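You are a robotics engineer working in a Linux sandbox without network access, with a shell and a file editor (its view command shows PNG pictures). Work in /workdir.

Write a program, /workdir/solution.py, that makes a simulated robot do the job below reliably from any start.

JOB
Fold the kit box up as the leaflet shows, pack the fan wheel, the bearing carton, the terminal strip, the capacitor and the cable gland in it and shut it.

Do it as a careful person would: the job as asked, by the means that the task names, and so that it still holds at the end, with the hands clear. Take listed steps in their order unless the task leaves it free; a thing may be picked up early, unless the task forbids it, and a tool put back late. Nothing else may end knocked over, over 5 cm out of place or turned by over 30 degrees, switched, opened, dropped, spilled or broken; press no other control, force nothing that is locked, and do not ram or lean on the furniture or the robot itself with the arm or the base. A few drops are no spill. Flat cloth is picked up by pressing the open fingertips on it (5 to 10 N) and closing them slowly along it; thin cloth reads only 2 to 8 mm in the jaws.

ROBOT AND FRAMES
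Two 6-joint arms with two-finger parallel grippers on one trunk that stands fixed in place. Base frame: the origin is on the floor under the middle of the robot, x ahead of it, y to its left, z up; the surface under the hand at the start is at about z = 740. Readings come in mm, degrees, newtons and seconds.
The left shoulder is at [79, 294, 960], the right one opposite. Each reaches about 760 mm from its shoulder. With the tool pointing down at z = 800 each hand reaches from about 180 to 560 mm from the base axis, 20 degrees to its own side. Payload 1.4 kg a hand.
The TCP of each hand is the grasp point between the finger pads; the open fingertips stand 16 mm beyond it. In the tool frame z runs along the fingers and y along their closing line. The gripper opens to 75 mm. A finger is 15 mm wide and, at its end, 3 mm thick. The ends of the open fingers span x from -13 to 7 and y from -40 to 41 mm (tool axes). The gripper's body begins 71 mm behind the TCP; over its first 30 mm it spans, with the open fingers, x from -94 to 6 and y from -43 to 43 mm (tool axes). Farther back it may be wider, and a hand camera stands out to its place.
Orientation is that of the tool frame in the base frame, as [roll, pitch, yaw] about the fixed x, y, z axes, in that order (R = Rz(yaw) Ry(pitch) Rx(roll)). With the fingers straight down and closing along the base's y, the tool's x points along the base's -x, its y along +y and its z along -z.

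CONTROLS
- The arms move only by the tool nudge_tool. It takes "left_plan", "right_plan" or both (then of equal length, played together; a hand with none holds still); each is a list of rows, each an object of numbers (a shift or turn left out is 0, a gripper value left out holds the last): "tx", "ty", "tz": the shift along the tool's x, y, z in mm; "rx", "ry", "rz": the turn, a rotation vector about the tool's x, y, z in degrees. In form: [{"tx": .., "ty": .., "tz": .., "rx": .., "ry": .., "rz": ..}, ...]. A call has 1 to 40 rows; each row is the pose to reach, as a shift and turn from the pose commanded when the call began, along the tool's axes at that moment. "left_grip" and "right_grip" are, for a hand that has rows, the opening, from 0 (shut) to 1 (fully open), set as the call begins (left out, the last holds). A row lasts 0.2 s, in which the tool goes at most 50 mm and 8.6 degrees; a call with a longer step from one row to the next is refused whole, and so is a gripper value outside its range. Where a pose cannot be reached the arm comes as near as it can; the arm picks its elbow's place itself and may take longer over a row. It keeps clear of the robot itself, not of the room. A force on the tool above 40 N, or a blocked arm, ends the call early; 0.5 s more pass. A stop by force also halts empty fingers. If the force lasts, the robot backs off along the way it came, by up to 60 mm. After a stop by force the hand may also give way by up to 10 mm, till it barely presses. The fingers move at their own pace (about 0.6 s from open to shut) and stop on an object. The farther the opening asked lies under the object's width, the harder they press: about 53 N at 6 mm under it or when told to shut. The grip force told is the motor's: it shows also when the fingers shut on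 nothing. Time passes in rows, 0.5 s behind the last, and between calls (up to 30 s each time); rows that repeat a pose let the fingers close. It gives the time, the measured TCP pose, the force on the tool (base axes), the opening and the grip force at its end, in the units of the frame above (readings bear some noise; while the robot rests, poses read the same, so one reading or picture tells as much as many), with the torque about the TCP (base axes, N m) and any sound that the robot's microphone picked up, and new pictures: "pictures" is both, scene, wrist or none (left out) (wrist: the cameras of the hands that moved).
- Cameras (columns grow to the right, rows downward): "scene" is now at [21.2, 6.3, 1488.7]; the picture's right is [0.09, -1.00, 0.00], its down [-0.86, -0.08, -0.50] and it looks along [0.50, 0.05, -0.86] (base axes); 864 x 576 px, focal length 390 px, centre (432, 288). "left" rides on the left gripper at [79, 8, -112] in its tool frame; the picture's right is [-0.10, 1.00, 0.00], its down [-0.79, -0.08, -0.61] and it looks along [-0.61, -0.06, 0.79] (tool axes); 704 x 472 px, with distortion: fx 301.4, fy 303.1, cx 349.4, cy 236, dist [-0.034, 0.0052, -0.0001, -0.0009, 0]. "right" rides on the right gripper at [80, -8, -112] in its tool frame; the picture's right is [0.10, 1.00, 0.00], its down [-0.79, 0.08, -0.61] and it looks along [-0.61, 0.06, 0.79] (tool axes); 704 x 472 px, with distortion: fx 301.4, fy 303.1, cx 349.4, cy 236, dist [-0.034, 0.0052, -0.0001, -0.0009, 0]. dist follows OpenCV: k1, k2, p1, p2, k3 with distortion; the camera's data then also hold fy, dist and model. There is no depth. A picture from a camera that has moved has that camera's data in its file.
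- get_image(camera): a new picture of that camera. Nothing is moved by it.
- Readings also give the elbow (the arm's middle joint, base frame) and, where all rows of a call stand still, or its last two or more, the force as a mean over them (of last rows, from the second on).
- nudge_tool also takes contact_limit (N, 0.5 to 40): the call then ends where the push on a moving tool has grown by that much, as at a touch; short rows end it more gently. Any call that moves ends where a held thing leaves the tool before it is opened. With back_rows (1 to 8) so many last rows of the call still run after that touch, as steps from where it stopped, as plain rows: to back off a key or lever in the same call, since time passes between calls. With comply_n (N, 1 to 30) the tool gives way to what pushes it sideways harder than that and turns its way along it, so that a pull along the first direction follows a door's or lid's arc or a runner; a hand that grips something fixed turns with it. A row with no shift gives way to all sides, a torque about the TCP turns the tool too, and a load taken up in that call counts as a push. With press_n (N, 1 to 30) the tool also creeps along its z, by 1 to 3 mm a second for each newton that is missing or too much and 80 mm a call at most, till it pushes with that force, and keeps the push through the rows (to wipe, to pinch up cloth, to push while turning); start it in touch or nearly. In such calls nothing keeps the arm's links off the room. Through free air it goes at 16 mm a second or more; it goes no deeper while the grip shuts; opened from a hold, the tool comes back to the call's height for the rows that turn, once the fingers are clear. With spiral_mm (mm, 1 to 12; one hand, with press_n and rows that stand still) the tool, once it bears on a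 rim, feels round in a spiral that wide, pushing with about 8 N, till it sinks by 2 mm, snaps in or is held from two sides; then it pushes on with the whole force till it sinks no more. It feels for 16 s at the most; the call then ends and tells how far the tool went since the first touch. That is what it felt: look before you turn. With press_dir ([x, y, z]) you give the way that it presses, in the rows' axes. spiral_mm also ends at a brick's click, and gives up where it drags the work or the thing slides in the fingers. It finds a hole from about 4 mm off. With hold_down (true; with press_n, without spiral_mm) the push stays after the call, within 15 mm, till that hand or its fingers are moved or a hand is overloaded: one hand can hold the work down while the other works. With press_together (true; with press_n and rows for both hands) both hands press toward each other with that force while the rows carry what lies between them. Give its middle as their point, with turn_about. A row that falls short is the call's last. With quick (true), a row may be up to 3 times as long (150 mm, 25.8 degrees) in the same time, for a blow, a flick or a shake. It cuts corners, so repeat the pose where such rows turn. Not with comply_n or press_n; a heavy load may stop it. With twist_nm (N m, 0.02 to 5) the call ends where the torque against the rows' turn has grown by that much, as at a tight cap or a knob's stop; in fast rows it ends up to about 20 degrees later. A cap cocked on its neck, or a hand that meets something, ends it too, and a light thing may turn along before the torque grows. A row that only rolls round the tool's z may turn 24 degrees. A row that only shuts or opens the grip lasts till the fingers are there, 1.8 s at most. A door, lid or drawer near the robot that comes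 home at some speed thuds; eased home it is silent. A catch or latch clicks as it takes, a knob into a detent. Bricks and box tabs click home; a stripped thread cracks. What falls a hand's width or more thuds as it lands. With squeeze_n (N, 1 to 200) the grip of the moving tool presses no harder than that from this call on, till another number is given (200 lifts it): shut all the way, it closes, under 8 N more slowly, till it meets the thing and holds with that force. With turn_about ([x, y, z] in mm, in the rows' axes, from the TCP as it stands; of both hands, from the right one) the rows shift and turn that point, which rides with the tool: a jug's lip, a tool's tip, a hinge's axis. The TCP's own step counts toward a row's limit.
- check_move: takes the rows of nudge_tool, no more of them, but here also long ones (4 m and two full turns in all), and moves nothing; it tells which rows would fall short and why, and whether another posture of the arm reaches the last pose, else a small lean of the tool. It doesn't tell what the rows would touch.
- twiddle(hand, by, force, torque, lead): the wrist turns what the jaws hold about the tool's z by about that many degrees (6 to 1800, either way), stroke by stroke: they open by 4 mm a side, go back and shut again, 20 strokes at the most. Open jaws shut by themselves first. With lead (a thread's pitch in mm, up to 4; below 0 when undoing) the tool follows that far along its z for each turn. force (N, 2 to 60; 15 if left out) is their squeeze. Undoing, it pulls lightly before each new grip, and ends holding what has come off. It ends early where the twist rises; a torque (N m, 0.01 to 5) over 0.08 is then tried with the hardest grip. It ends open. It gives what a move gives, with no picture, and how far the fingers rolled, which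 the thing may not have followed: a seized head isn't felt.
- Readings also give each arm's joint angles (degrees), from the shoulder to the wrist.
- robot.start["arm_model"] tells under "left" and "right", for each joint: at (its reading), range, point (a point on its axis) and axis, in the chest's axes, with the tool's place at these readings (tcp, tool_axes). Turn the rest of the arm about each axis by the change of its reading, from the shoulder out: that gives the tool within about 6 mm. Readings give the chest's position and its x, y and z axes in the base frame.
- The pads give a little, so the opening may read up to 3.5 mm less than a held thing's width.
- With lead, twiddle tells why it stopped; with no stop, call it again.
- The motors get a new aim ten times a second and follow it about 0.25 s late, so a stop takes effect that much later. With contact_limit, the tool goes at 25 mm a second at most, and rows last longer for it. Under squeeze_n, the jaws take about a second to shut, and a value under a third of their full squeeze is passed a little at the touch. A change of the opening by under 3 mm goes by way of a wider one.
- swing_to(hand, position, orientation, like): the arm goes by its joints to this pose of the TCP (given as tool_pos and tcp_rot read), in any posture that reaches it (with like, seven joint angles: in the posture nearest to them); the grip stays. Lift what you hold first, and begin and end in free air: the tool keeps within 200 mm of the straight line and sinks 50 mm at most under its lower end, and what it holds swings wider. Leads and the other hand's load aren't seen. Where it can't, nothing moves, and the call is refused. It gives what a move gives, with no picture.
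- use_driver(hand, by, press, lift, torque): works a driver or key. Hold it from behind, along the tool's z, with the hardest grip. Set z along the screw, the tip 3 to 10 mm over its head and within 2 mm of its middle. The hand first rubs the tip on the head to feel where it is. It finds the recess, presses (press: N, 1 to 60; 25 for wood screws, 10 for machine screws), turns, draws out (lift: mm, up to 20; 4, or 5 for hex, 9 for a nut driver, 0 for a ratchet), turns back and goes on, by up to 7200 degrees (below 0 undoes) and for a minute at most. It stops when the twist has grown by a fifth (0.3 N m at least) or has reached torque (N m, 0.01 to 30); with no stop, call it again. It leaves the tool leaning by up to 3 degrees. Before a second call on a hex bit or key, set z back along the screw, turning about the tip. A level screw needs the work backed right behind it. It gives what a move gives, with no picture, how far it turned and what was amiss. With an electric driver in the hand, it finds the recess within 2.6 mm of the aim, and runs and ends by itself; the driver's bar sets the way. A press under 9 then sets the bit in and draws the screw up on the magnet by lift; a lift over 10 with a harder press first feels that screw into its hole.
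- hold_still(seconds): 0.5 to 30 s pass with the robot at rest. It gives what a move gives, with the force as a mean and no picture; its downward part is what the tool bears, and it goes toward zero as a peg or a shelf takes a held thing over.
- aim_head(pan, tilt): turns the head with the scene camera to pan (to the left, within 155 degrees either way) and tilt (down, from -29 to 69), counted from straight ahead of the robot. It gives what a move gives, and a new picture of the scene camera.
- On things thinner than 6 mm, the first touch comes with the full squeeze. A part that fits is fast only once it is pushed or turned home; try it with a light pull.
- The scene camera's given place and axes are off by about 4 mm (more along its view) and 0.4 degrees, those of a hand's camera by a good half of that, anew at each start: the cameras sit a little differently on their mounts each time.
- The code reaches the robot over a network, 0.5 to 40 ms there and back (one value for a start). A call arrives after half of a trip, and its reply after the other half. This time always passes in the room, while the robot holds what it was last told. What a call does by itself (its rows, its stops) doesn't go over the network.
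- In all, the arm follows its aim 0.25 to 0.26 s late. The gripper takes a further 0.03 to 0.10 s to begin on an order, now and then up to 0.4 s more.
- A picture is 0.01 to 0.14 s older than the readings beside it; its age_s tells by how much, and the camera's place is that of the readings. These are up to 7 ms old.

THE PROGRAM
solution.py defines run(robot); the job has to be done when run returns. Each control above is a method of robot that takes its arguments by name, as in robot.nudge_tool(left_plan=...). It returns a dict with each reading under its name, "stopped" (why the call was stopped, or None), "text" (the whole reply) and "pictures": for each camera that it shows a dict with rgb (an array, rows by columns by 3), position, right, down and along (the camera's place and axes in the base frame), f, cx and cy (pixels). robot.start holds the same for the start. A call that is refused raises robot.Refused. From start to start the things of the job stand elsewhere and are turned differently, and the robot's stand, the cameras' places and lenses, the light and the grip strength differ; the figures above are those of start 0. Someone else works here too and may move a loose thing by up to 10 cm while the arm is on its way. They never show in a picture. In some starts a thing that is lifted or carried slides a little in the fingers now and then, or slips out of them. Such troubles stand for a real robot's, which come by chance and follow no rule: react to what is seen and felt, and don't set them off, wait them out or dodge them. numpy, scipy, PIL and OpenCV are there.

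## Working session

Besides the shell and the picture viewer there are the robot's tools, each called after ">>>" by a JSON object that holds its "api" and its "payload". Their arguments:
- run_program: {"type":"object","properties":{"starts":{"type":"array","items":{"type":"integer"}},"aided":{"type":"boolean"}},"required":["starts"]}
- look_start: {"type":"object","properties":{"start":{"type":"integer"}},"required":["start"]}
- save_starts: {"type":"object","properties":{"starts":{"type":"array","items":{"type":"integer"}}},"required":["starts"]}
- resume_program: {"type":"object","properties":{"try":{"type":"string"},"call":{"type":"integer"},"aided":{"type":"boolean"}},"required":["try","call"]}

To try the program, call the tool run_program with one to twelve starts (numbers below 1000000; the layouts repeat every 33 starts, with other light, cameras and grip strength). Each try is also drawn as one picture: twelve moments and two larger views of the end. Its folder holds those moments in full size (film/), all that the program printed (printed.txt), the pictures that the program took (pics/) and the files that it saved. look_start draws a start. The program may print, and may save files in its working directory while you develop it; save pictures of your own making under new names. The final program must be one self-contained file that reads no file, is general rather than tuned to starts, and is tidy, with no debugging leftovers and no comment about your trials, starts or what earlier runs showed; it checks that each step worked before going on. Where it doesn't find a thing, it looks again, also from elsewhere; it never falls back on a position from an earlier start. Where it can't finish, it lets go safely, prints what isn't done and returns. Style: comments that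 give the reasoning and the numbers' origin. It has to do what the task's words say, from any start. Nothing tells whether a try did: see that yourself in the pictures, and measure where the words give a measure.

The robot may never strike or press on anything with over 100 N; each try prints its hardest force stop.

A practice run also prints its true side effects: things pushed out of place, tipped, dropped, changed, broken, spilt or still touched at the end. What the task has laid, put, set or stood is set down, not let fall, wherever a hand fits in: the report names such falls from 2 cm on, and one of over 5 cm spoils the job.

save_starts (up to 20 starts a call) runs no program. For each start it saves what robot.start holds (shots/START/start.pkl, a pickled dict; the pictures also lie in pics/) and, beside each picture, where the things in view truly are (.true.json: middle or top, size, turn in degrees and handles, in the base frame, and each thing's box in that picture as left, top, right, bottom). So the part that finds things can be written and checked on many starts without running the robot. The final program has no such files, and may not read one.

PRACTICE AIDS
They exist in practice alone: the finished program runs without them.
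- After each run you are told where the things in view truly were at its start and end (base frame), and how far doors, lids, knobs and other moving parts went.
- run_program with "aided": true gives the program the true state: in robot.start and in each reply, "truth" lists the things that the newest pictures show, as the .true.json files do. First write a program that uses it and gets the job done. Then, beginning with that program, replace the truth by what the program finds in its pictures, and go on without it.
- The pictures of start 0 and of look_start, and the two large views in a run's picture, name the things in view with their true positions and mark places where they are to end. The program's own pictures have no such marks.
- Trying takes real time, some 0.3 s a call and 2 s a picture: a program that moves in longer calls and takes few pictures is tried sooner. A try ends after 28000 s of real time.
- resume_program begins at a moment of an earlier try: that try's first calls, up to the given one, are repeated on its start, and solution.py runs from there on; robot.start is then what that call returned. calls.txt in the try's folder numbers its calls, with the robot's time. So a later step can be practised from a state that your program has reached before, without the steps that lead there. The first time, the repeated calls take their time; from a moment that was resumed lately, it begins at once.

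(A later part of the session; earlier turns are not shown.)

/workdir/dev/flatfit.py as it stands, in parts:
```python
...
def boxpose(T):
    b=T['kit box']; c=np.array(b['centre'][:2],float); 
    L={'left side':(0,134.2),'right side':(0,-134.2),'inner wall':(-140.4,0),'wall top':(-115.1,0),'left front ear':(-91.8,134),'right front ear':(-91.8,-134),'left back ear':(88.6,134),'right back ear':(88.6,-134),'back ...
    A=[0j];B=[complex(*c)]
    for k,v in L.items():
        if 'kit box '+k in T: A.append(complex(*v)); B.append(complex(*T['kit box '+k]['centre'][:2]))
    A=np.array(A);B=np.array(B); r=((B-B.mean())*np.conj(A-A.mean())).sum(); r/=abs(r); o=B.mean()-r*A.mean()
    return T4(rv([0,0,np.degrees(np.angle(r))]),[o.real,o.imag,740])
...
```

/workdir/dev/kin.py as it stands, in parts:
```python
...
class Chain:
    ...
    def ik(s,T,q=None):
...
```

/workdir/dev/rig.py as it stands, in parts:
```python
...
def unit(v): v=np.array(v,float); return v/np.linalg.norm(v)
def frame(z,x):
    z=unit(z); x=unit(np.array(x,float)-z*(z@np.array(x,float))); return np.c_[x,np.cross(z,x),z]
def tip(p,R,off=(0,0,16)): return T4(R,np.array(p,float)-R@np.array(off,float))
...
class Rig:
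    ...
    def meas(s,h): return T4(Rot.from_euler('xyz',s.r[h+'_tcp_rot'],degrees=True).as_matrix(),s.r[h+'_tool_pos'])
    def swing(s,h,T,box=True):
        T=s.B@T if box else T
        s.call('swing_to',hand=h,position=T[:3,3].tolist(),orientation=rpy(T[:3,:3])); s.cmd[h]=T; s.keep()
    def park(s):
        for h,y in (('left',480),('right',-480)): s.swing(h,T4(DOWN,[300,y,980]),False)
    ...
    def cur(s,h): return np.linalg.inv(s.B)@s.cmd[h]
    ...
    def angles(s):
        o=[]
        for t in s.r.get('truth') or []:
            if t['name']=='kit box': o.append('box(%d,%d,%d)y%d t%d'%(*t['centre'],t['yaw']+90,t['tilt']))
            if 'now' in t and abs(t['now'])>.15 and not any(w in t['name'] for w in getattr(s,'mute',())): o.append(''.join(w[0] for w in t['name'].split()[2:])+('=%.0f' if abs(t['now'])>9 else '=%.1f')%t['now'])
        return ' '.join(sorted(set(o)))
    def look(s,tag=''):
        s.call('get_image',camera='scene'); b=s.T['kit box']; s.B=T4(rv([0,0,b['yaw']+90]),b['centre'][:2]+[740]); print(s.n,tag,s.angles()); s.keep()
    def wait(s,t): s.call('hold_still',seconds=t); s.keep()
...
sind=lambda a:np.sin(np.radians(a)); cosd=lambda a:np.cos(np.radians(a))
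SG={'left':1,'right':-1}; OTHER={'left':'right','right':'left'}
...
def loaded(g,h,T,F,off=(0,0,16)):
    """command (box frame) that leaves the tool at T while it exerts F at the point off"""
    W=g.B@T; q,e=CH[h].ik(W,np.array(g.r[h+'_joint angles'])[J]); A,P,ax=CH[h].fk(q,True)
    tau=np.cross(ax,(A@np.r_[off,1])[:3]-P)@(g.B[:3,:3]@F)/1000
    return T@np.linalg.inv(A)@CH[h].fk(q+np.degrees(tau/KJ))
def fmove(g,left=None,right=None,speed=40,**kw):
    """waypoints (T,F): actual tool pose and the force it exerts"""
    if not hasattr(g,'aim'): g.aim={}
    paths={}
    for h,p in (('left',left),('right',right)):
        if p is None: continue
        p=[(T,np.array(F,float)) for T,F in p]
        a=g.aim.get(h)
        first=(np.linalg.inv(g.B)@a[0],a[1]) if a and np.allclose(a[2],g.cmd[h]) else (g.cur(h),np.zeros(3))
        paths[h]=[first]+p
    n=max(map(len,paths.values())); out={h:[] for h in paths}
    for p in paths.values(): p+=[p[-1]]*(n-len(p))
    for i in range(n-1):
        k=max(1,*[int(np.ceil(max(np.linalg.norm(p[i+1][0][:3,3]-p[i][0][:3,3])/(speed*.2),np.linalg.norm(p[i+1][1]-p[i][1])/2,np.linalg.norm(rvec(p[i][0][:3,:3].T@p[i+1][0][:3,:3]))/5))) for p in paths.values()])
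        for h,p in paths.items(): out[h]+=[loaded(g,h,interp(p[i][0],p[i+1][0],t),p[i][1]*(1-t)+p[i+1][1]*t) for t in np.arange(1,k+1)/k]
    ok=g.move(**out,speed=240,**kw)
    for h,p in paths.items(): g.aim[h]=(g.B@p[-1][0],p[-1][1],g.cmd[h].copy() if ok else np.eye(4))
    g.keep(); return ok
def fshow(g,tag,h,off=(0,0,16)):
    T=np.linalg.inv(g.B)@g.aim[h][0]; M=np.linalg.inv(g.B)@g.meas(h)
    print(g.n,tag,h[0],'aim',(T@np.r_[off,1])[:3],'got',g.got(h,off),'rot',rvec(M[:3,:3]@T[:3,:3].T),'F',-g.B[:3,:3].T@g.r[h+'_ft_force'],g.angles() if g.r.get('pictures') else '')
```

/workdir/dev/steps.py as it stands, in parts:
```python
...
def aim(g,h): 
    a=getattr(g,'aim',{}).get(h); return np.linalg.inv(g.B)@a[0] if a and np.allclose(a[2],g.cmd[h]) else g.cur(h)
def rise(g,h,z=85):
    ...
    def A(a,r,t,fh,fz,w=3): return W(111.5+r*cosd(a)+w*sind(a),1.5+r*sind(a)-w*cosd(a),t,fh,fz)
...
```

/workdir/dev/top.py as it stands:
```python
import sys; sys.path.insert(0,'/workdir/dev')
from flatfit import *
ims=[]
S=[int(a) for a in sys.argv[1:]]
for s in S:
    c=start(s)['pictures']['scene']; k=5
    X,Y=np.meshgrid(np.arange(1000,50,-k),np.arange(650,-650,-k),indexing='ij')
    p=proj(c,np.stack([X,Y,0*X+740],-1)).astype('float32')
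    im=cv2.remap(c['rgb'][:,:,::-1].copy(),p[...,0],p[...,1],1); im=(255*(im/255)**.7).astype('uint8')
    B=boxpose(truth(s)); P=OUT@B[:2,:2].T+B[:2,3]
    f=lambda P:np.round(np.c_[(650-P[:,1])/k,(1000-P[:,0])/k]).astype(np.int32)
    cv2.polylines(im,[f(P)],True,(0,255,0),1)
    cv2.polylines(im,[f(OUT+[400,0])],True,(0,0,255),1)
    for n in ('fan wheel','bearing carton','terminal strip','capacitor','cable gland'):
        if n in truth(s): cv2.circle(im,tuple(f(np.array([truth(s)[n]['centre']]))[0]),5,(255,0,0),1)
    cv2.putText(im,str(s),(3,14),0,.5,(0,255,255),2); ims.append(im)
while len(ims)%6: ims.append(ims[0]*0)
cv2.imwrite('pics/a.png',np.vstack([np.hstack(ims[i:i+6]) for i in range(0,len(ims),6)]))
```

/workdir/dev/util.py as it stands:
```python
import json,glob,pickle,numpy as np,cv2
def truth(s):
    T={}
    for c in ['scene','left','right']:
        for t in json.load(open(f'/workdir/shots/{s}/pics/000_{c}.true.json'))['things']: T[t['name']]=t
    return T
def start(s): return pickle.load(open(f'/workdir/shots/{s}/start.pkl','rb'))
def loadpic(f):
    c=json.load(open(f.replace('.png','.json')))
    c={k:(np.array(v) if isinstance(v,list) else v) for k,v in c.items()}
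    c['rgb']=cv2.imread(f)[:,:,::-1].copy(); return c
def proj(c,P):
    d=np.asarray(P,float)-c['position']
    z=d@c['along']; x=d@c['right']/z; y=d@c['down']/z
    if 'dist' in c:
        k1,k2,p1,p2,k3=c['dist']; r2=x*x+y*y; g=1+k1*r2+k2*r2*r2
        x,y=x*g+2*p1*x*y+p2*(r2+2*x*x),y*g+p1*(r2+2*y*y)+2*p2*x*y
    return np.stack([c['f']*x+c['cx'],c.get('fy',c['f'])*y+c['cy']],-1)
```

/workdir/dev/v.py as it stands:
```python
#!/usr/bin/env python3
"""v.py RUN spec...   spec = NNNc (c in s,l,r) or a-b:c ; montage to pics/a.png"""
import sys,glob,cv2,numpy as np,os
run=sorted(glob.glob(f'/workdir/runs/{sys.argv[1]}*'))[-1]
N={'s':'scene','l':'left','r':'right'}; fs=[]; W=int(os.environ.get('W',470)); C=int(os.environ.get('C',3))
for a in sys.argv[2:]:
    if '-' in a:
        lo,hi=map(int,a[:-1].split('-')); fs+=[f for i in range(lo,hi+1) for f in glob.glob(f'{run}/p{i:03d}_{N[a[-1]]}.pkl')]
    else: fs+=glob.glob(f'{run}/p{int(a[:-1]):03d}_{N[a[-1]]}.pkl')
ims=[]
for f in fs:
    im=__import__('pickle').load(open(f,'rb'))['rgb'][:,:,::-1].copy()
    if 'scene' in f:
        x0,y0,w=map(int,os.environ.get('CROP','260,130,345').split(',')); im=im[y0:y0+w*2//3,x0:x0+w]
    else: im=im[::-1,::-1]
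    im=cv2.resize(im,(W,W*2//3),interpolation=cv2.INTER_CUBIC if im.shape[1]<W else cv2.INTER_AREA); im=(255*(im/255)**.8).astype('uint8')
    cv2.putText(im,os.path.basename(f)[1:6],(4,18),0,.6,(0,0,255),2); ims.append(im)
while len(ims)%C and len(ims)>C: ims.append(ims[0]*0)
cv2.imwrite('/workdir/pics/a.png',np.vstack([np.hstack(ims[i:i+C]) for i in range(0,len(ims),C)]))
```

View /workdir/start0/pics/000_scene.png

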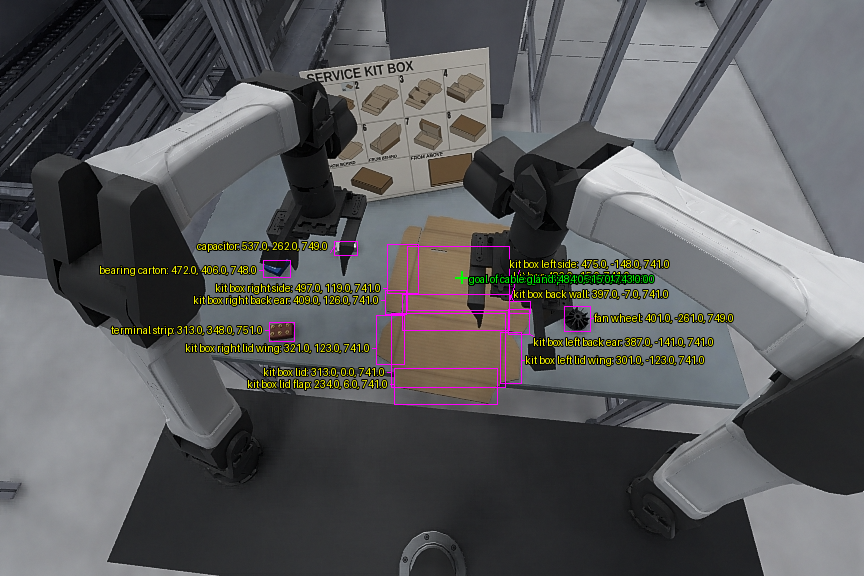

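```bash
cd /workdir; python - <<'E'
s=open('dev/rig.py').read()
s=s.replace("tau=np.cross(ax,(A@np.r_[off,1])[:3]-P)@(g.B[:3,:3]@F)/1000","tau=(np.cross(ax,(A@np.r_[off,1])[:3]-P)@(g.B[:3,:3]@F[:3])+ax@(g.B[:3,:3]@F[3:]))/1000")
s=s.replace("p=[(T,np.array(F,float)) for T,F in p]","p=[(T,np.r_[F,0,0,0][:6].astype(float)) for T,F in p]")
s=s.replace("else (g.cur(h),np.zeros(3))","else (g.cur(h),np.zeros(6))").replace("if a and np.allclose(a[2],g.cmd[h]) else","if a and len(a[1])==6 and np.allclose(a[2],g.cmd[h]) else")
s=s.replace("np.linalg.norm(p[i+1][1]-p[i][1])/2,","np.linalg.norm((p[i+1][1]-p[i][1])*[1,1,1,.012,.012,.012])/df,").replace("speed=40,**kw):\n    \"\"\"waypoints","speed=40,df=3,dr=5,**kw):\n    \"\"\"waypoints").replace("[:3,:3]))/5))) for p in paths.values()])\n        for h,p in paths.items(): out","[:3,:3]))/dr))) for p in paths.values()])\n        for h,p in paths.items(): out")
s=s.replace("'F',-g.B[:3,:3].T@g.r[h+'_ft_force'],g.angles()","'F',-g.B[:3,:3].T@g.r[h+'_ft_force'],'jaw',g.r[h+'_grip_width'],g.r[h+'_grip_force'],g.angles()")
open('dev/rig.py','w').write(s)
E
cp dev/steps.py dev/steps_f.py
cat > dev/pin.py <<'E'
from steps_f import *
UP=np.array([0,0,1.])
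class Hinge:
    def __init__(s,g,h,p,e,flip=None):
        s.g=g; s.h=h; s.p=np.r_[p,0.]; s.e=np.r_[unit(e),0]; x=np.cross(s.e,UP)
        P=(g.B@np.r_[s.p,1])[:2]; d=np.array([60,SG[h]*300])-P
        s.x=x*(np.sign((g.B[:2,:2]@x[:2])@d) if flip is None else flip); s.dr=0
    def y(s,rho): return s.e*cosd(rho)+UP*sind(rho)
    def R(s,rho): return frame(s.e*sind(rho)-UP*cosd(rho),s.x)
    def W(s,d,z,rho,G,N=0,share=1,fe=0):
        """inner tip at d (outward of hinge), z; N down, share of it on the inner finger"""
        y=s.y(rho+s.dr); c=s.p+s.e*d+UP*z+y*G/2; F=-N*UP+fe*s.e
        return tip(c,s.R(rho+s.dr)),np.r_[F,np.cross(y*G/2*(1-2*share),F)]
    def state(s):
        g=s.g; M=np.linalg.inv(g.B)@g.meas(s.h); z=M[:3,2]; rho=np.degrees(np.arctan2(z@s.e,-z[2])); G=g.r[s.h+'_grip_width']
        c=(M@[0,0,16,1])[:3]-s.p; i=c-s.y(rho)*G/2; o=c+s.y(rho)*G/2
        return rho,G,np.array([i@s.e,i[2]]),np.array([o@s.e,o[2]])
    def show(s,tag):
        g=s.g; rho,G,i,o=s.state(); F=-g.B[:3,:3].T@g.r[s.h+'_ft_force']
        print(g.n,tag,'rho %.1f G %.1f S %.1f'%(rho,G,g.r[s.h+'_grip_force']),'in',i,'out',o,'F',np.array([F@s.e,F[2]]),g.angles() if g.r.get('pictures') else '')
    def go(s,*pts,grip=None,**k):
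        if grip is not None: k[s.h+'_grip']=grip/75
        return fmove(s.g,**{s.h:list(pts)},**k)
E
cat > solution.py <<'E'
import sys; sys.path.insert(0,'/workdir/dev')
from pin import *
def run(robot):
    g=Rig(robot,('023',11)); g.park(); g.look('start')
    K=Hinge(g,'right',(0,-111.5),(0,-1)); d=45+7-75
    g.swing('right',K.W(d,60,0,75)[0]); K.go(K.W(d,12,0,75),grip=75,speed=150); K.show('hover')
    K.go(K.W(d,3,-2,75,4,.5),K.W(d,3,-2,75,28,.5),speed=25,pics='scene'); K.show('press')
    K.dr=K.state()[0]+2
    K.go(K.W(d,3,-2,75,28,.6),grip=0,squeeze_n=7,pics='scene'); K.show('sq7')
    for sh in (.75,.9):
        K.go(K.W(d,3,-2,70,28,sh),pics='scene'); K.show('share')
    K.go(K.W(d,3,-2,68,28,1),grip=0,squeeze_n=13,pics='scene'); K.show('sq13')
    for rho,G in ((2,68),(6,68),(10,67),(15,66),(20,64),(25,60),(30,55)):
        K.go(K.W(d,3,rho,G,26,1),dr=2,pics='scene'); K.show('roll')
E
```

```text
(no output)
```

>>> {"api": "resume_program", "payload": {"try": "023", "call": 11, "aided": true}}

```text
refused: try: one of 030_start3, 031_start3, 032_start3, 033_start3, 034_start3, 035_start3, 036_start3, 037_start3, 038_start3, 039_start3, 040_start3, 041_start3
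```

```bash
cd /workdir; sed -i "s/Rig(robot,('023',11))/Rig(robot)/" solution.py
```

```text
(no output)
```

>>> {"api": "run_program", "payload": {"starts": [3], "aided": true}}

```text
start 3: the program ran to its end; ended at 20 s after 17 calls; force stops 0; side effects: kit box is still touched; picture: runs/042_start3/film.png
truly, at the start (base frame, mm): kit box middle [462.0, 6.0, 741.0], turned -89.0 degrees; fan wheel middle [411.0, -340.0, 749.0], turned -49.0 degrees; kit box inside top [463.0, 6.0, 743.0], turned -89.0 degrees; bearing carton middle [491.0, 304.0, 748.0], turned -169.0 degrees; terminal strip middle [527.0, 231.0, 751.0], turned -17.0 degrees; capacitor middle [379.0, 235.0, 749.0], turned 110.0 degrees; cable gland middle [660.0, -314.0, 751.0], turned -69.0 degrees; kit box right front ear middle [372.0, -129.0, 741.0], turned to -0.0 degrees (shut 90.0, open 0.0); kit box inner wall middle [321.0, 4.0, 741.0], turned to -0.0 degrees (shut 90.0, open 0.0); kit box wall top middle [347.0, 4.0, 741.0], turned to -0.0 degrees (shut 90.0, open 0.0); kit box front wall middle [372.0, 5.0, 741.0], turned to -0.0 degrees (shut 90.0, open 0.0); kit box right side middle [464.0, -128.0, 741.0], turned to 0.0 degrees (shut 90.0, open 0.0); kit box right back ear middle [553.0, -126.0, 741.0], turned to 0.0 degrees (shut 90.0, open 0.0); kit box left front ear middle [368.0, 139.0, 741.0], turned to -0.0 degrees (shut 90.0, open 0.0); kit box back wall middle [551.0, 8.0, 741.0], turned to -0.0 degrees (shut 90.0, open 0.0); kit box left side middle [459.0, 140.0, 741.0], turned to 0.0 degrees (shut 90.0, open 0.0)
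truly, at the end (base frame, mm): kit box middle [462.0, 1.0, 741.0], turned -89.0 degrees; fan wheel middle [411.0, -340.0, 749.0], turned -49.0 degrees; kit box inside top [464.0, 1.0, 743.0], turned -89.0 degrees; bearing carton middle [491.0, 304.0, 748.0], turned -169.0 degrees; terminal strip middle [527.0, 231.0, 751.0], turned -17.0 degrees; capacitor middle [379.0, 235.0, 749.0], turned 110.0 degrees; cable gland middle [660.0, -314.0, 751.0], turned -69.0 degrees; kit box right side middle [464.0, -133.0, 745.0], turned to 9.3 degrees (shut 90.0, open 0.0); kit box right back ear middle [553.0, -131.0, 745.0], turned to 0.1 degrees (shut 90.0, open 0.0); kit box right front ear middle [373.0, -134.0, 745.0], turned to 0.0 degrees (shut 90.0, open 0.0); kit box front wall middle [373.0, -1.0, 742.0], turned to 0.0 degrees (shut 90.0, open 0.0); kit box back wall middle [552.0, 2.0, 741.0], turned to 0.1 degrees (shut 90.0, open 0.0); kit box wall top middle [347.0, -1.0, 742.0], turned to -0.0 degrees (shut 90.0, open 0.0); kit box inner wall middle [322.0, -1.0, 742.0], turned to -0.0 degrees (shut 90.0, open 0.0); kit box right lid wing middle [640.0, -120.0, 742.0], turned to 0.0 degrees (shut 90.0, open 0.0); kit box lid middle [636.0, 3.0, 742.0], turned to -0.1 degrees (shut 90.0, open 0.0)
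truly, parts that move: kit box right front ear turns from 90 (shut) to 0 (open) degrees: -0 at the start, -0 to -0 on the way, 0 at the end; kit box inner wall turns from 90 (shut) to 0 (open) degrees: -0 at the start, -0 to -0 on the way, -0 at the end; kit box wall top turns from 90 (shut) to 0 (open) degrees: -0 at the start, -0 to -0 on the way, -0 at the end; kit box front wall turns from 90 (shut) to 0 (open) degrees: -0 at the start, -0 to -0 on the way, 0 at the end; kit box right side turns from 90 (shut) to 0 (open) degrees: 0 at the start, 0 to 30.9 on the way, 9.3 at the end; kit box right back ear turns from 90 (shut) to 0 (open) degrees: 0 at the start, 0 to 0.1 on the way, 0.1 at the end; kit box left front ear turns from 90 (shut) to 0 (open) degrees: -0 at the start, -0 to -0 on the way, -0 at the end; kit box back wall turns from 90 (shut) to 0 (open) degrees: -0 at the start, -0 to 0.1 on the way, 0.1 at the end
3 start box(462,6,741)y1 t0
5 hover rho -0.3 G 75.1 S 0.1 in [-25.5  15.8] out [49.6 15.4] F [-0.6 -0.5] 
6 press rho -1.4 G 75.0 S 0.2 in [-21.  -2.] out [54.  -3.8] F [  2.6 -26.2] box(462,6,741)y1 t0
7 sq7 rho -1.3 G 72.8 S 5.5 in [-21.4  -1.8] out [51.4 -3.4] F [ -0.6 -27.4] box(462,5,741)y1 t0
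8 share rho -1.2 G 72.5 S 4.6 in [-20.8  -1.7] out [51.7 -3.3] F [  0.4 -26.1] box(462,5,741)y1 t0
9 share rho -1.2 G 66.0 S 5.0 in [-19.6  -2.3] out [46.4 -3.7] F [ -0.9 -26.2] box(462,5,741)y1 t0
10 sq13 rho -1.2 G 65.6 S 14.3 in [-20.6  -1.6] out [44.9 -3. ] F [ -0.4 -24.9] box(462,5,741)y1 t0 rs=0.2
11 roll rho 1.7 G 65.6 S 13.9 in [-21.9  -0.8] out [43.6  1.2] F [ -0.5 -24.3] box(462,5,741)y1 t0 rs=4.7
12 roll rho 5.5 G 65.2 S 12.7 in [-21.9  -0.2] out [43.  6.] F [ -0.9 -24.8] box(462,5,741)y1 t0 rs=11
13 roll rho 9.6 G 65.0 S 8.9 in [-22.6   0. ] out [41.5 10.8] F [ -1.7 -25. ] box(462,5,741)y1 t0 rs=17
14 roll rho 14.5 G 64.1 S 12.9 in [-22.7   0.5] out [39.3 16.5] F [ -0.2 -24.9] box(462,5,741)y1 t0 rs=24
15 roll rho 19.3 G 63.0 S 9.2 in [-23.4   0.8] out [36.1 21.6] F [ -2.1 -24.8] box(462,5,741)y1 t0 rs=31
16 roll rho 23.1 G 41.7 S 0.0 in [-19.8   1.3] out [18.5 17.7] F [  0.6 -24.1] box(462,3,741)y1 t0 rs=9
  TXT 17 right hand out of reach, approached as far as the arm can: row 1 (row 1: the arm can't take that pose from this posture; short by 10.0 mm and 1.0 degrees)
17 roll rho 22.8 G 14.6 S 0.0 in [-16.8   1.2] out [-3.3  6.9] F [ -2.  -31.6] box(462,1,741)y1 t0 rs=9
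```

```bash
cd /workdir; python - <<'E'
import sys; sys.path.insert(0,'dev')
from flatfit import *
for s in range(33):
    B=boxpose(truth(s)); print(s,'(%d,%d,%d)'%(B[0,3],B[1,3],np.degrees(np.arctan2(B[1,0],B[0,0]))),end='; ')
m=start(3)['arm_model']['right']; print(); print(m['range'])
E
python dev/top.py 1 2 4 5 7 8 10 11 12 14 15 16 17 19 20 22 23 25
```

```text
0 (486,-14,175); 1 (454,-58,28); 2 (416,-13,-7); 3 (461,6,0); 4 (445,-67,4); 5 (424,20,-25); 6 (496,-67,-154); 7 (449,-110,-33); 8 (369,-112,19); 9 (513,-115,-166); 10 (359,-109,-26); 11 (427,-128,-6); 12 (377,64,-17); 13 (341,-154,7); 14 (473,-85,-10); 15 (353,-166,-10); 16 (388,-42,31); 17 (372,-127,6); 18 (392,-35,125); 19 (355,-145,-11); 20 (376,-138,172); 21 (324,-2,8); 22 (357,-150,-10); 23 (439,-117,-21); 24 (431,-49,-12); 25 (361,-146,-17); 26 (465,-18,15); 27 (391,-26,-25); 28 (441,10,44); 29 (472,4,22); 30 (370,-79,-19); 31 (320,-114,9); 32 (448,-4,3); 
[[-148.0, 173.0], [-88.0, 118.0], [0.0, 0.0], [2.0, 175.0], [-88.0, 88.0], [2.0, 178.0], [-118.0, 118.0]]
```

View /workdir/pics/a.png

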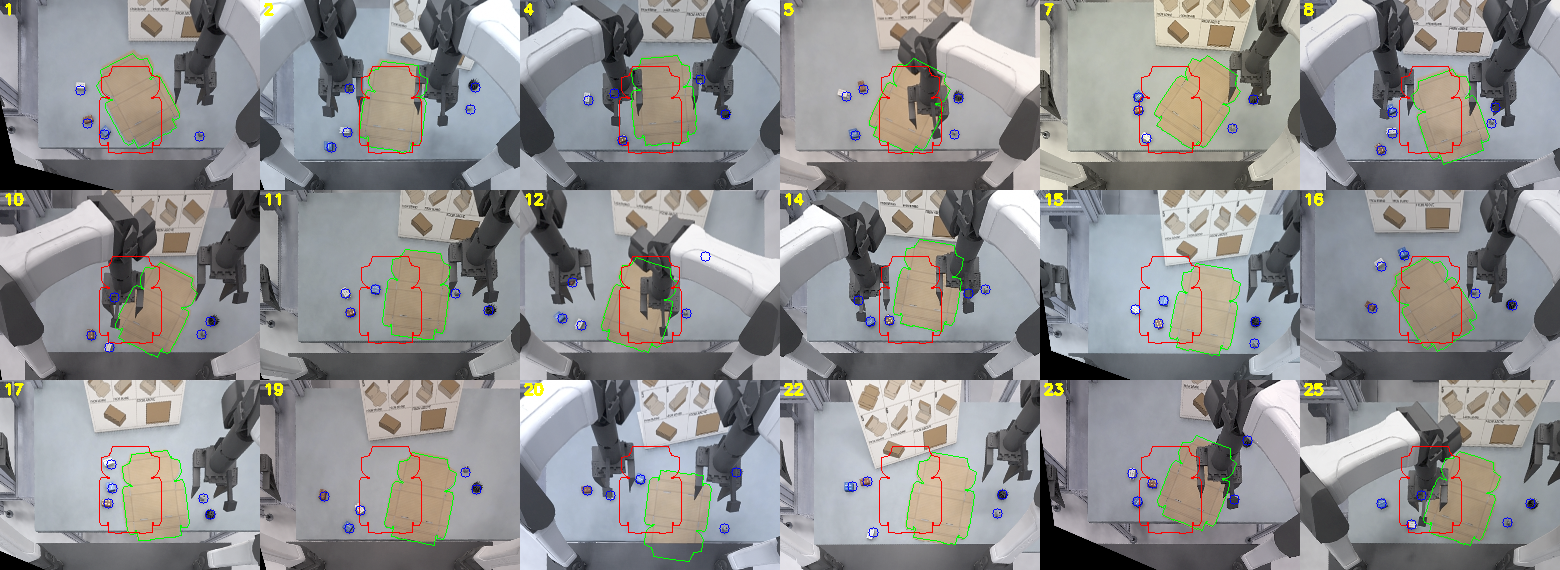

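```bash
cd /workdir; cat > solution.py <<'E'
import sys; sys.path.insert(0,'/workdir/dev')
from pin import *
def run(robot):
    g=Rig(robot); g.park(); g.look('start')
    for h,S,fe in (('right',18,-4),('left',22,-4)):
        sg=SG[h]
        K=Hinge(g,h,(0,sg*111.5),(0,sg)); d=45+6-75
        g.swing(h,K.W(d,60,0,75)[0]); K.go(K.W(d,12,0,75),grip=75,speed=150)
        K.go(K.W(d,3,-2,75,4,.5),K.W(d,3,-2,75,28,.5),speed=25); K.show('press')
        K.dr=K.state()[0]+2
        K.go(K.W(d,3,-2,75,28,.6),K.W(d,3,-2,69,28,.95),grip=0,squeeze_n=8); K.show('sq8')
        K.go(K.W(d,3,-2,69,28,1,fe),grip=0,squeeze_n=S,pics='scene'); K.show('sq')
        for rho,G,N in ((10,67,28),(16,66,28),(20,64,26),(24,60,24),(28,55,22)):
            K.go(K.W(d,3,rho,G,N,1,fe),dr=2,pics='scene'); K.show('roll')
        K.go(K.W(d,3,28,50,2),grip=70); K.go(K.W(d,60,28,70),K.W(d,60,0,70),speed=150); g.park(); g.look()
E
```

```text
(no output)
```

>>> {"api": "run_program", "payload": {"starts": [2], "aided": true}}

```text
start 2: the program ran to its end; ended at 51 s after 33 calls; force stops 1, the hardest at 40 N; side effects: none; picture: runs/043_start2/film.png
truly, at the start (base frame, mm): kit box middle [417.0, -13.0, 741.0], turned -98.0 degrees; fan wheel middle [566.0, -423.0, 749.0], turned -169.0 degrees; kit box inside top [418.0, -13.0, 743.0], turned -98.0 degrees; bearing carton middle [265.0, 294.0, 748.0], turned 178.0 degrees; terminal strip middle [558.0, 206.0, 751.0], turned -131.0 degrees; capacitor middle [339.0, 214.0, 749.0], turned 88.0 degrees; cable gland middle [454.0, -399.0, 751.0], turned 80.0 degrees; kit box right front ear middle [307.0, -133.0, 741.0], turned to -0.0 degrees (shut 90.0, open 0.0); kit box left front ear middle [344.0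, 132.0, 741.0], turned to -0.0 degrees (shut 90.0, open 0.0); kit box right side middle [398.0, -146.0, 741.0], turned to 0.0 degrees (shut 90.0, open 0.0); kit box front wall middle [328.0, -1.0, 741.0], turned to -0.0 degrees (shut 90.0, open 0.0); kit box wall top middle [303.0, 3.0, 741.0], turned to -0.0 degrees (shut 90.0, open 0.0); kit box inner wall middle [277.0, 6.0, 741.0], turned to -0.0 degrees (shut 90.0, open 0.0); kit box left side middle [435.0, 120.0, 741.0], turned to 0.0 degrees (shut 90.0, open 0.0); kit box right back ear middle [486.0, -158.0, 741.0], turned to 0.0 degrees (shut 90.0, open 0.0); kit box left back ear middle [523.0, 108.0, 741.0], turned to 0.0 degrees (shut 90.0, open 0.0)
truly, at the end (base frame, mm): kit box middle [422.0, -9.0, 741.0], turned -98.0 degrees; fan wheel middle [566.0, -423.0, 749.0], turned -169.0 degrees; kit box inside top [423.0, -9.0, 743.0], turned -98.0 degrees; bearing carton middle [265.0, 294.0, 748.0], turned 178.0 degrees; terminal strip middle [558.0, 206.0, 751.0], turned -131.0 degrees; capacitor middle [339.0, 214.0, 749.0], turned 88.0 degrees; cable gland middle [454.0, -399.0, 751.0], turned 80.0 degrees; kit box left front ear middle [351.0, 137.0, 745.0], turned to 0.1 degrees (shut 90.0, open 0.0); kit box right front ear middle [311.0, -127.0, 748.0], turned to -0.0 degrees (shut 90.0, open 0.0); kit box right side middle [402.0, -141.0, 748.0], turned to 15.7 degrees (shut 90.0, open 0.0); kit box right back ear middle [490.0, -154.0, 748.0], turned to 0.1 degrees (shut 90.0, open 0.0); kit box left side middle [442.0, 123.0, 745.0], turned to 9.0 degrees (shut 90.0, open 0.0)
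truly, parts that move: kit box right front ear turns from 90 (shut) to 0 (open) degrees: -0 at the start, -0 to -0 on the way, -0 at the end; kit box left front ear turns from 90 (shut) to 0 (open) degrees: -0 at the start, -0 to 0.1 on the way, 0.1 at the end; kit box right side turns from 90 (shut) to 0 (open) degrees: 0 at the start, 0 to 37.2 on the way, 15.7 at the end; kit box front wall turns from 90 (shut) to 0 (open) degrees: -0 at the start, -0 to 0.2 on the way, 0.2 at the end; kit box wall top turns from 90 (shut) to 0 (open) degrees: -0 at the start, -0 to -0 on the way, -0 at the end; kit box inner wall turns from 90 (shut) to 0 (open) degrees: -0 at the start, -0 to -0 on the way, -0 at the end; kit box left side turns from 90 (shut) to 0 (open) degrees: 0 at the start, 0 to 33.9 on the way, 9 at the end; kit box right back ear turns from 90 (shut) to 0 (open) degrees: 0 at the start, 0 to 0.1 on the way, 0.1 at the end
3 start box(417,-13,741)y-8 t0
6 press rho -2.8 G 74.9 S 0.0 in [-25.    0.8] out [49.8 -2.8] F [ -2.3 -27.4] 
7 sq8 rho -2.6 G 70.0 S 11.3 in [-22.2   0.2] out [47.7 -3. ] F [ -1.1 -26.6] 
8 sq rho -2.8 G 69.9 S 16.3 in [-24.5   1.3] out [45.3 -2.1] F [ -4.4 -27.1] box(416,-14,741)y-8 t0 rs=0.5
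9 roll rho 8.3 G 68.7 S 16.5 in [-25.6   2. ] out [42.4 11.9] F [ -4.2 -27.9] box(416,-14,741)y-8 t0 rs=18
10 roll rho 14.4 G 67.0 S 13.8 in [-25.9   2.4] out [39. 19.] F [ -5.4 -28.6] box(416,-14,741)y-8 t0 rs=28
11 roll rho 19.1 G 63.2 S 11.6 in [-24.2   2.8] out [35.6 23.5] F [ -3.6 -26.2] box(416,-14,741)y-8 t0 rs=35
12 roll rho 24.5 G 53.8 S 9.5 in [-14.5   3. ] out [34.5 25.3] F [ -4.9 -21. ] box(416,-14,741)y-8 t0 rs=37
13 roll rho 29.5 G 44.7 S 6.9 in [-5.8  3.7] out [33.1 25.7] F [ -5.4 -16.2] box(417,-13,741)y-8 t0 rs=37
18  box(422,-1,742)y-9 t0 rs=16
21 press rho -0.4 G 74.7 S 0.0 in [-21.4  -4.2] out [53.3 -4.8] F [  2.8 -26.4] 
STOP 22 stopped in row 4 (left hand): the force on the tool passed its limit at 40 N (the readings are from after the stop); the commanded pose is now the measured one
22 sq8 rho -0.9 G 68.7 S 0.1 in [-22.2   2.2] out [46.5  1.2] F [0.1 0.8] 
23 sq rho 0.5 G 55.3 S 17.4 in [-14.7  -3.4] out [40.6 -3. ] F [ -3.6 -27.8] box(423,2,741)y-9 t0 fw=0.2 lbe=0.2 ls=1.6
24 roll rho 11.8 G 54.6 S 17.4 in [-16.7  -1.9] out [36.8  9.2] F [ -2.7 -26.7] box(423,2,741)y-9 t0 fw=0.2 lbe=0.2 ls=17
25 roll rho 17.3 G 53.7 S 15.8 in [-17.4  -1.4] out [33.8 14.6] F [ -4.9 -27.5] box(423,2,741)y-9 t0 fw=0.2 lbe=0.2 ls=24
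26 roll rho 21.8 G 50.2 S 12.9 in [-14.9  -0.5] out [31.7 18.2] F [ -3.7 -25.5] box(423,2,741)y-9 t0 bw=0.2 fw=0.2 lbe=0.2 ls=28
27 roll rho 27.1 G 42.5 S 10.0 in [-7.7  0.2] out [30.2 19.5] F [ -2.9 -23.6] box(423,2,741)y-9 t0 bw=0.2 fw=0.2 lbe=0.2 ls=30
28 roll rho 31.4 G 41.0 S 17.4 in [-6.6  1. ] out [28.4 22.3] F [ -4.3 -22.1] box(423,2,741)y-9 t0 fw=0.2 lbe=0.2 ls=34
33  box(422,-9,741)y-8 t0 ls=9.0 rs=16
```

```bash
cd /workdir; cat > dev/feas.py <<'E'
import sys; sys.path.insert(0,'/workdir/dev')
from rig import *
C=CH['right']
print(C.pt.round(0),C.ax.round(2),C.T0[:3,3],C.q0)
def ok(T,m=6):
    for q0 in (C.q0,):
        q,e=C.ik(T,q0)
        if e<1 and (q>C.rng[:,0]+m).all() and (q<C.rng[:,1]-m).all() and q[2]<160 and q[2]>20: return True
    return False
print('max lean of hand body toward azimuth (right arm), tips 25 mm from a hinge on the table; columns az 0,45,..')
for x in (250,330,410,490,570):
  for y in (-300,-150,0,120):
    o=[]
    for az in range(0,360,45):
        e=np.array([cosd(az),sind(az),0]); best=-1
        for fl in (1,-1):
            b=-1
            for t in range(0,81,10):
                z=-(e*sind(t)+np.array([0,0,cosd(t)])); T=tip(np.array([x,y,742])-25*z,frame(z,fl*np.cross(e,[0,0,1])))
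                if not ok(T): break
                b=t
            best=max(best,b)
        o.append(best)
    print(x,y,o)
E
time python dev/feas.py
```

```text
[[  60. -300.  919.]
 [  77. -289.  960.]
 [ 145. -247. 1212.]
 [ 358. -114. 1191.]
 [ 391.  -93. 1117.]
 [ 358. -113. 1082.]] [[ 0.   0.   1. ]
 [-0.5  0.8  0. ]
 [-0.5  0.8  0. ]
 [-0.5  0.8  0. ]
 [-0.8 -0.5 -0. ]
 [-0.   0.  -1. ]] [ 313.3 -112.7  951.2] [32.  17.6 90.8 71.6 89.6 31.9]
max lean of hand body toward azimuth (right arm), tips 25 mm from a hinge on the table; columns az 0,45,..
250 -300 [50, 50, 70, 80, 0, 80, 70, 50]
250 -150 [40, 40, 50, 70, 80, 10, 80, 60]
250 0 [30, 20, 20, 50, 80, 50, 70, 70]
250 120 [10, 10, 10, 10, 80, 70, 70, 80]
330 -300 [40, 40, 70, 80, 20, 80, 70, 40]
330 -150 [30, 30, 40, 70, 70, 30, 80, 50]
330 0 [20, 20, 20, 50, 80, 50, 80, 50]
330 120 [-1, 0, 0, -1, -1, 70, 80, -1]
410 -300 [20, 30, 60, 80, 40, 80, 60, 30]
410 -150 [20, 20, 30, 80, 60, 60, 80, 30]
410 0 [10, 10, 10, 40, 80, 60, 80, 20]
410 120 [-1, -1, -1, -1, -1, -1, -1, -1]
490 -300 [10, 10, 40, 80, 60, 80, 40, 10]
490 -150 [10, 10, 10, 80, 70, 70, 70, 10]
490 0 [-1, 0, -1, -1, -1, 60, -1, -1]
490 120 [-1, -1, -1, -1, -1, -1, -1, -1]
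570 -300 [0, -1, -1, -1, 60, -1, -1, -1]
570 -150 [0, -1, -1, -1, 70, -1, -1, -1]
570 0 [-1, -1, -1, -1, -1, -1, -1, -1]
570 120 [-1, -1, -1, -1, -1, -1, -1, -1]
real	0m20.416s
user	0m19.292s
sys	0m0.373s
```

```bash
cd /workdir; cat >> dev/pin.py <<'E'
    def C(s,d,z,rho,fe=0,fz=0,M=0,G=0):
        """tip centre at (d,z) (or the outer finger's tip there, with G); M folds the panel inward"""
        y=s.y(rho+s.dr); c=s.p+s.e*d+UP*z-y*G/2; F=fz*UP+fe*s.e
        return tip(c,s.R(rho+s.dr)),np.r_[F,np.cross(y*G/2,F)+M*np.cross(s.e,UP)]
    def A(s,th,r,rho=None,fe=0,fz=0,M=0,G=0,w=0):
        return s.C(r*cosd(th)+w*sind(th),1.5+r*sind(th)-w*cosd(th),th-90 if rho is None else rho,fe,fz,M,G)
def pinch_up(K,L,top=18,S=15,N=23,t=2):
    g=K.g; d=L+6-75; K.dr=0
    K.go(K.W(d,12,0,75),grip=75,speed=150)
    K.go(K.W(d,3,-2,75,4,.5),K.W(d,3,-2,75,N,.5),speed=25); K.dr=K.state()[0]+2; K.show('press')
    K.go(K.W(d,3,-2,75,N,.6),K.W(d,3,-2,69,N,.95),grip=0,squeeze_n=7); K.show('sq')
    K.go(K.W(d,3,-2,69,N,1,-4),K.W(d,3,top,66,N,1,-4),grip=0,squeeze_n=S,dr=2,pics='scene'); K.show('roll'); g.wait(t)
    K.go(K.W(d,3,top,66,4),grip=75,squeeze_n=200,df=8); K.dr=0
def tilt_pinch(K,L,h0=9,al=45):
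    K.go(K.C(L+15,30,0,G=75),K.C(L+15,15,al-90,G=30),grip=75,speed=150,dr=8)
    K.go(K.C(L+10,1,al-90,0,-2,G=30),K.C(L-h0-4,1,al-90,-1.5,-2,G=30),grip=30,pics='both'); K.show('under')
    K.go(K.A(al,L-12,fz=-2),K.A(al,L-12,fz=-3,M=150),grip=0,pics='both'); K.show('pinch')
E
cat > solution.py <<'E'
import sys; sys.path.insert(0,'/workdir/dev')
from pin import *
def run(robot):
    g=Rig(robot); g.park(); g.look('start')
    for h in ('right','left'):
        sg=SG[h]
        K=Hinge(g,h,(0,sg*111.5),(0,sg))
        g.swing(h,K.W(-24,60,0,75)[0]); pinch_up(K,45); g.look('rest'); tilt_pinch(K,45)
        K.go(K.A(70,33,fz=-5,M=200),K.A(90,33,fz=-6,M=200),pics='scene'); K.show('90')
        K.go(K.A(115,33,fz=-6,M=220),pics='both'); K.show('115')
        K.go(K.A(115,31,25,-2,-6,G=18,w=1.5),K.A(130,31,25,-3,-7,G=18,w=1.5),grip=18,pics='scene'); K.show('130')
        K.go(K.A(148,31,25,-2,-8,G=18,w=1.5),pics='both'); K.show('148'); g.wait(5)
        K.go(K.A(120,31,15,-1,-3,G=18,w=1.5),K.A(85,33,0,G=18,w=1.5),K.C(6,80,0,G=18),speed=80); g.park(); g.look()
E
```

```text
(no output)
```

>>> {"api": "run_program", "payload": {"starts": [2], "aided": true}}

```text
start 2: the program ran to its end; ended at 75 s after 43 calls; force stops 1, the hardest at 40 N; side effects: none; picture: runs/044_start2/film.png
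truly, at the start (base frame, mm): kit box middle [417.0, -13.0, 741.0], turned -98.0 degrees; fan wheel middle [566.0, -423.0, 749.0], turned -169.0 degrees; kit box inside top [418.0, -13.0, 743.0], turned -98.0 degrees; bearing carton middle [265.0, 294.0, 748.0], turned 178.0 degrees; terminal strip middle [558.0, 206.0, 751.0], turned -131.0 degrees; capacitor middle [339.0, 214.0, 749.0], turned 88.0 degrees; cable gland middle [454.0, -399.0, 751.0], turned 80.0 degrees; kit box right front ear middle [307.0, -133.0, 741.0], turned to -0.0 degrees (shut 90.0, open 0.0); kit box left front ear middle [344.0, 132.0, 741.0], turned to -0.0 degrees (shut 90.0, open 0.0); kit box right side middle [398.0, -146.0, 741.0], turned to 0.0 degrees (shut 90.0, open 0.0); kit box front wall middle [328.0, -1.0, 741.0], turned to -0.0 degrees (shut 90.0, open 0.0); kit box wall top middle [303.0, 3.0, 741.0], turned to -0.0 degrees (shut 90.0, open 0.0); kit box inner wall middle [277.0, 6.0, 741.0], turned to -0.0 degrees (shut 90.0, open 0.0); kit box left side middle [435.0, 120.0, 741.0], turned to 0.0 degrees (shut 90.0, open 0.0); kit box right back ear middle [486.0, -158.0, 741.0], turned to 0.0 degrees (shut 90.0, open 0.0); kit box left back ear middle [523.0, 108.0, 741.0], turned to 0.0 degrees (shut 90.0, open 0.0)
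truly, at the end (base frame, mm): kit box middle [431.0, 9.0, 742.0], turned -105.0 degrees; fan wheel middle [566.0, -423.0, 749.0], turned -169.0 degrees; kit box inside top [433.0, 8.0, 743.0], turned -105.0 degrees; bearing carton middle [265.0, 294.0, 748.0], turned 178.0 degrees; terminal strip middle [558.0, 206.0, 751.0], turned -131.0 degrees; capacitor middle [339.0, 214.0, 749.0], turned 88.0 degrees; cable gland middle [454.0, -399.0, 751.0], turned 80.0 degrees; kit box left front ear middle [374.0, 153.0, 760.0], turned to -0.0 degrees (shut 90.0, open 0.0); kit box left side middle [463.0, 130.0, 760.0], turned to 54.1 degrees (shut 90.0, open 0.0); kit box right side middle [397.0, -121.0, 746.0], turned to 10.6 degrees (shut 90.0, open 0.0)
truly, parts that move: kit box right front ear turns from 90 (shut) to 0 (open) degrees: -0 at the start, -0 to -0 on the way, -0 at the end; kit box left front ear turns from 90 (shut) to 0 (open) degrees: -0 at the start, -0 to 0.1 on the way, -0 at the end; kit box right side turns from 90 (shut) to 0 (open) degrees: 0 at the start, 0 to 31.7 on the way, 10.6 at the end; kit box front wall turns from 90 (shut) to 0 (open) degrees: -0 at the start, -0 to 0.2 on the way, 0.1 at the end; kit box wall top turns from 90 (shut) to 0 (open) degrees: -0 at the start, -0 to -0 on the way, -0 at the end; kit box inner wall turns from 90 (shut) to 0 (open) degrees: -0 at the start, -0 to -0 on the way, -0 at the end; kit box left side turns from 90 (shut) to 0 (open) degrees: 0 at the start, 0 to 109.8 on the way, 54.1 at the end; kit box right back ear turns from 90 (shut) to 0 (open) degrees: 0 at the start, 0 to 1.2 on the way, 1.2 at the end
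3 start box(417,-13,741)y-8 t0
6 press rho -2.8 G 74.9 S 0.1 in [-24.1   1.5] out [50.7 -2.1] F [ -3.  -22.7] 
7 sq rho -2.7 G 69.6 S 5.4 in [-21.5   1.5] out [48.  -1.8] F [ -0. -21.] 
8 roll rho 16.7 G 65.3 S 10.6 in [-24.5   2.9] out [38.  21.7] F [ -4.3 -22.5] box(416,-15,741)y-8 t0 rs=32
11 rest box(416,-14,741)y-8 t0 rs=12
STOP 13 stopped in row 5 (right hand): the force on the tool passed its limit at 40 N (the readings are from after the stop); the commanded pose is now the measured one
13 under rho -43.8 G 30.0 S 0.1 in [28.3 23.5] out [49.9  2.8] F [0. 0.] box(416,-14,741)y-8 t0 rs=12
14 pinch rho -42.0 G 0.0 S 44.4 in [32.  12.5] out [32.  12.5] F [ 0.2 -0.4] box(437,12,742)y-14 t0 rbe=1.2 rs=10
15 90 rho 2.1 G 0.0 S 44.6 in [ 9.4 22.3] out [ 9.4 22.3] F [-0.9  0.1] box(437,12,742)y-14 t0 rbe=1.2 rs=10
16 115 rho 24.4 G 0.0 S 44.2 in [-14.8  13.8] out [-14.8  13.8] F [-1.1 -0.1] box(437,12,742)y-14 t0 rbe=1.2 rs=10
17 130 rho 20.5 G 17.9 S 0.0 in [-53.8   6.3] out [-37.   12.6] F [ 0.7 -3.3] box(441,23,741)y-15 t0 rbe=1.2 rs=10
18 148 rho 21.4 G 17.8 S 0.1 in [-53.7   5.2] out [-37.2  11.7] F [-2.1 -6.6] box(441,23,741)y-15 t0 rbe=1.2 rs=10
23  box(440,23,741)y-15 t0
26 press rho -0.4 G 74.6 S 0.0 in [-22.5  -2.8] out [52.1 -3.4] F [  0.6 -21.7] 
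27 sq rho -0.2 G 63.2 S 4.5 in [-19.8  -2.9] out [43.4 -3.1] F [  1.  -20.1] 
28 roll rho 17.8 G 60.8 S 10.0 in [-26.   -0.5] out [31.9 18.1] F [ -5.3 -22.2] box(441,25,741)y-15 t0 lbe=1.1 ls=27
31 rest box(441,25,741)y-15 t0 lbe=1.1 ls=9
33 under rho -44.5 G 30.1 S 0.1 in [13.6 19. ] out [35.1 -2.1] F [-1.  -0.1] box(441,24,741)y-15 t0 lbe=1.1 ls=9
34 pinch rho -44.4 G 2.7 S 57.9 in [23.7 17.6] out [25.7 15.7] F [ 1.1 -1. ] box(439,20,742)y-15 t0 bw=0.2 l=-0.2 lbe=1.1 ls=32
35 90 rho -0.7 G 2.7 S 58.0 in [-2.9 38.4] out [-0.2 38.4] F [-0.2 -7.4] box(438,20,741)y-15 t0 lbe=1.1 ls=78
36 115 rho 23.5 G 1.7 S 57.6 in [-24.1  38.8] out [-22.5  39.5] F [ 1.2 -8. ] box(438,20,741)y-15 t0 lbe=1.1 ls=110
37 130 rho 21.1 G 18.3 S 1.7 in [-54.3   8. ] out [-37.2  14.6] F [-0.1 -3.1] box(429,-17,741)y-14 t0 fw=0.2 lbe=1.0 ls=85
38 148 rho 21.3 G 18.2 S 0.6 in [-55.9   3.7] out [-39.   10.3] F [-1.  -4.5] box(429,-19,741)y-14 t0 fw=0.2 lbe=1.0 ls=87
43  box(431,9,742)y-15 t0 ls=54 rs=11
```

```bash
cd /workdir; grep -n "^ *1[23]\b" runs/044_start2/calls.txt | cut -c1-700; python dev/v.py 044 13r 13s 33l 34l 36l 36s
```

```text
12:12 19.1 s nudge_tool
13:13 20.7 s nudge_tool
```

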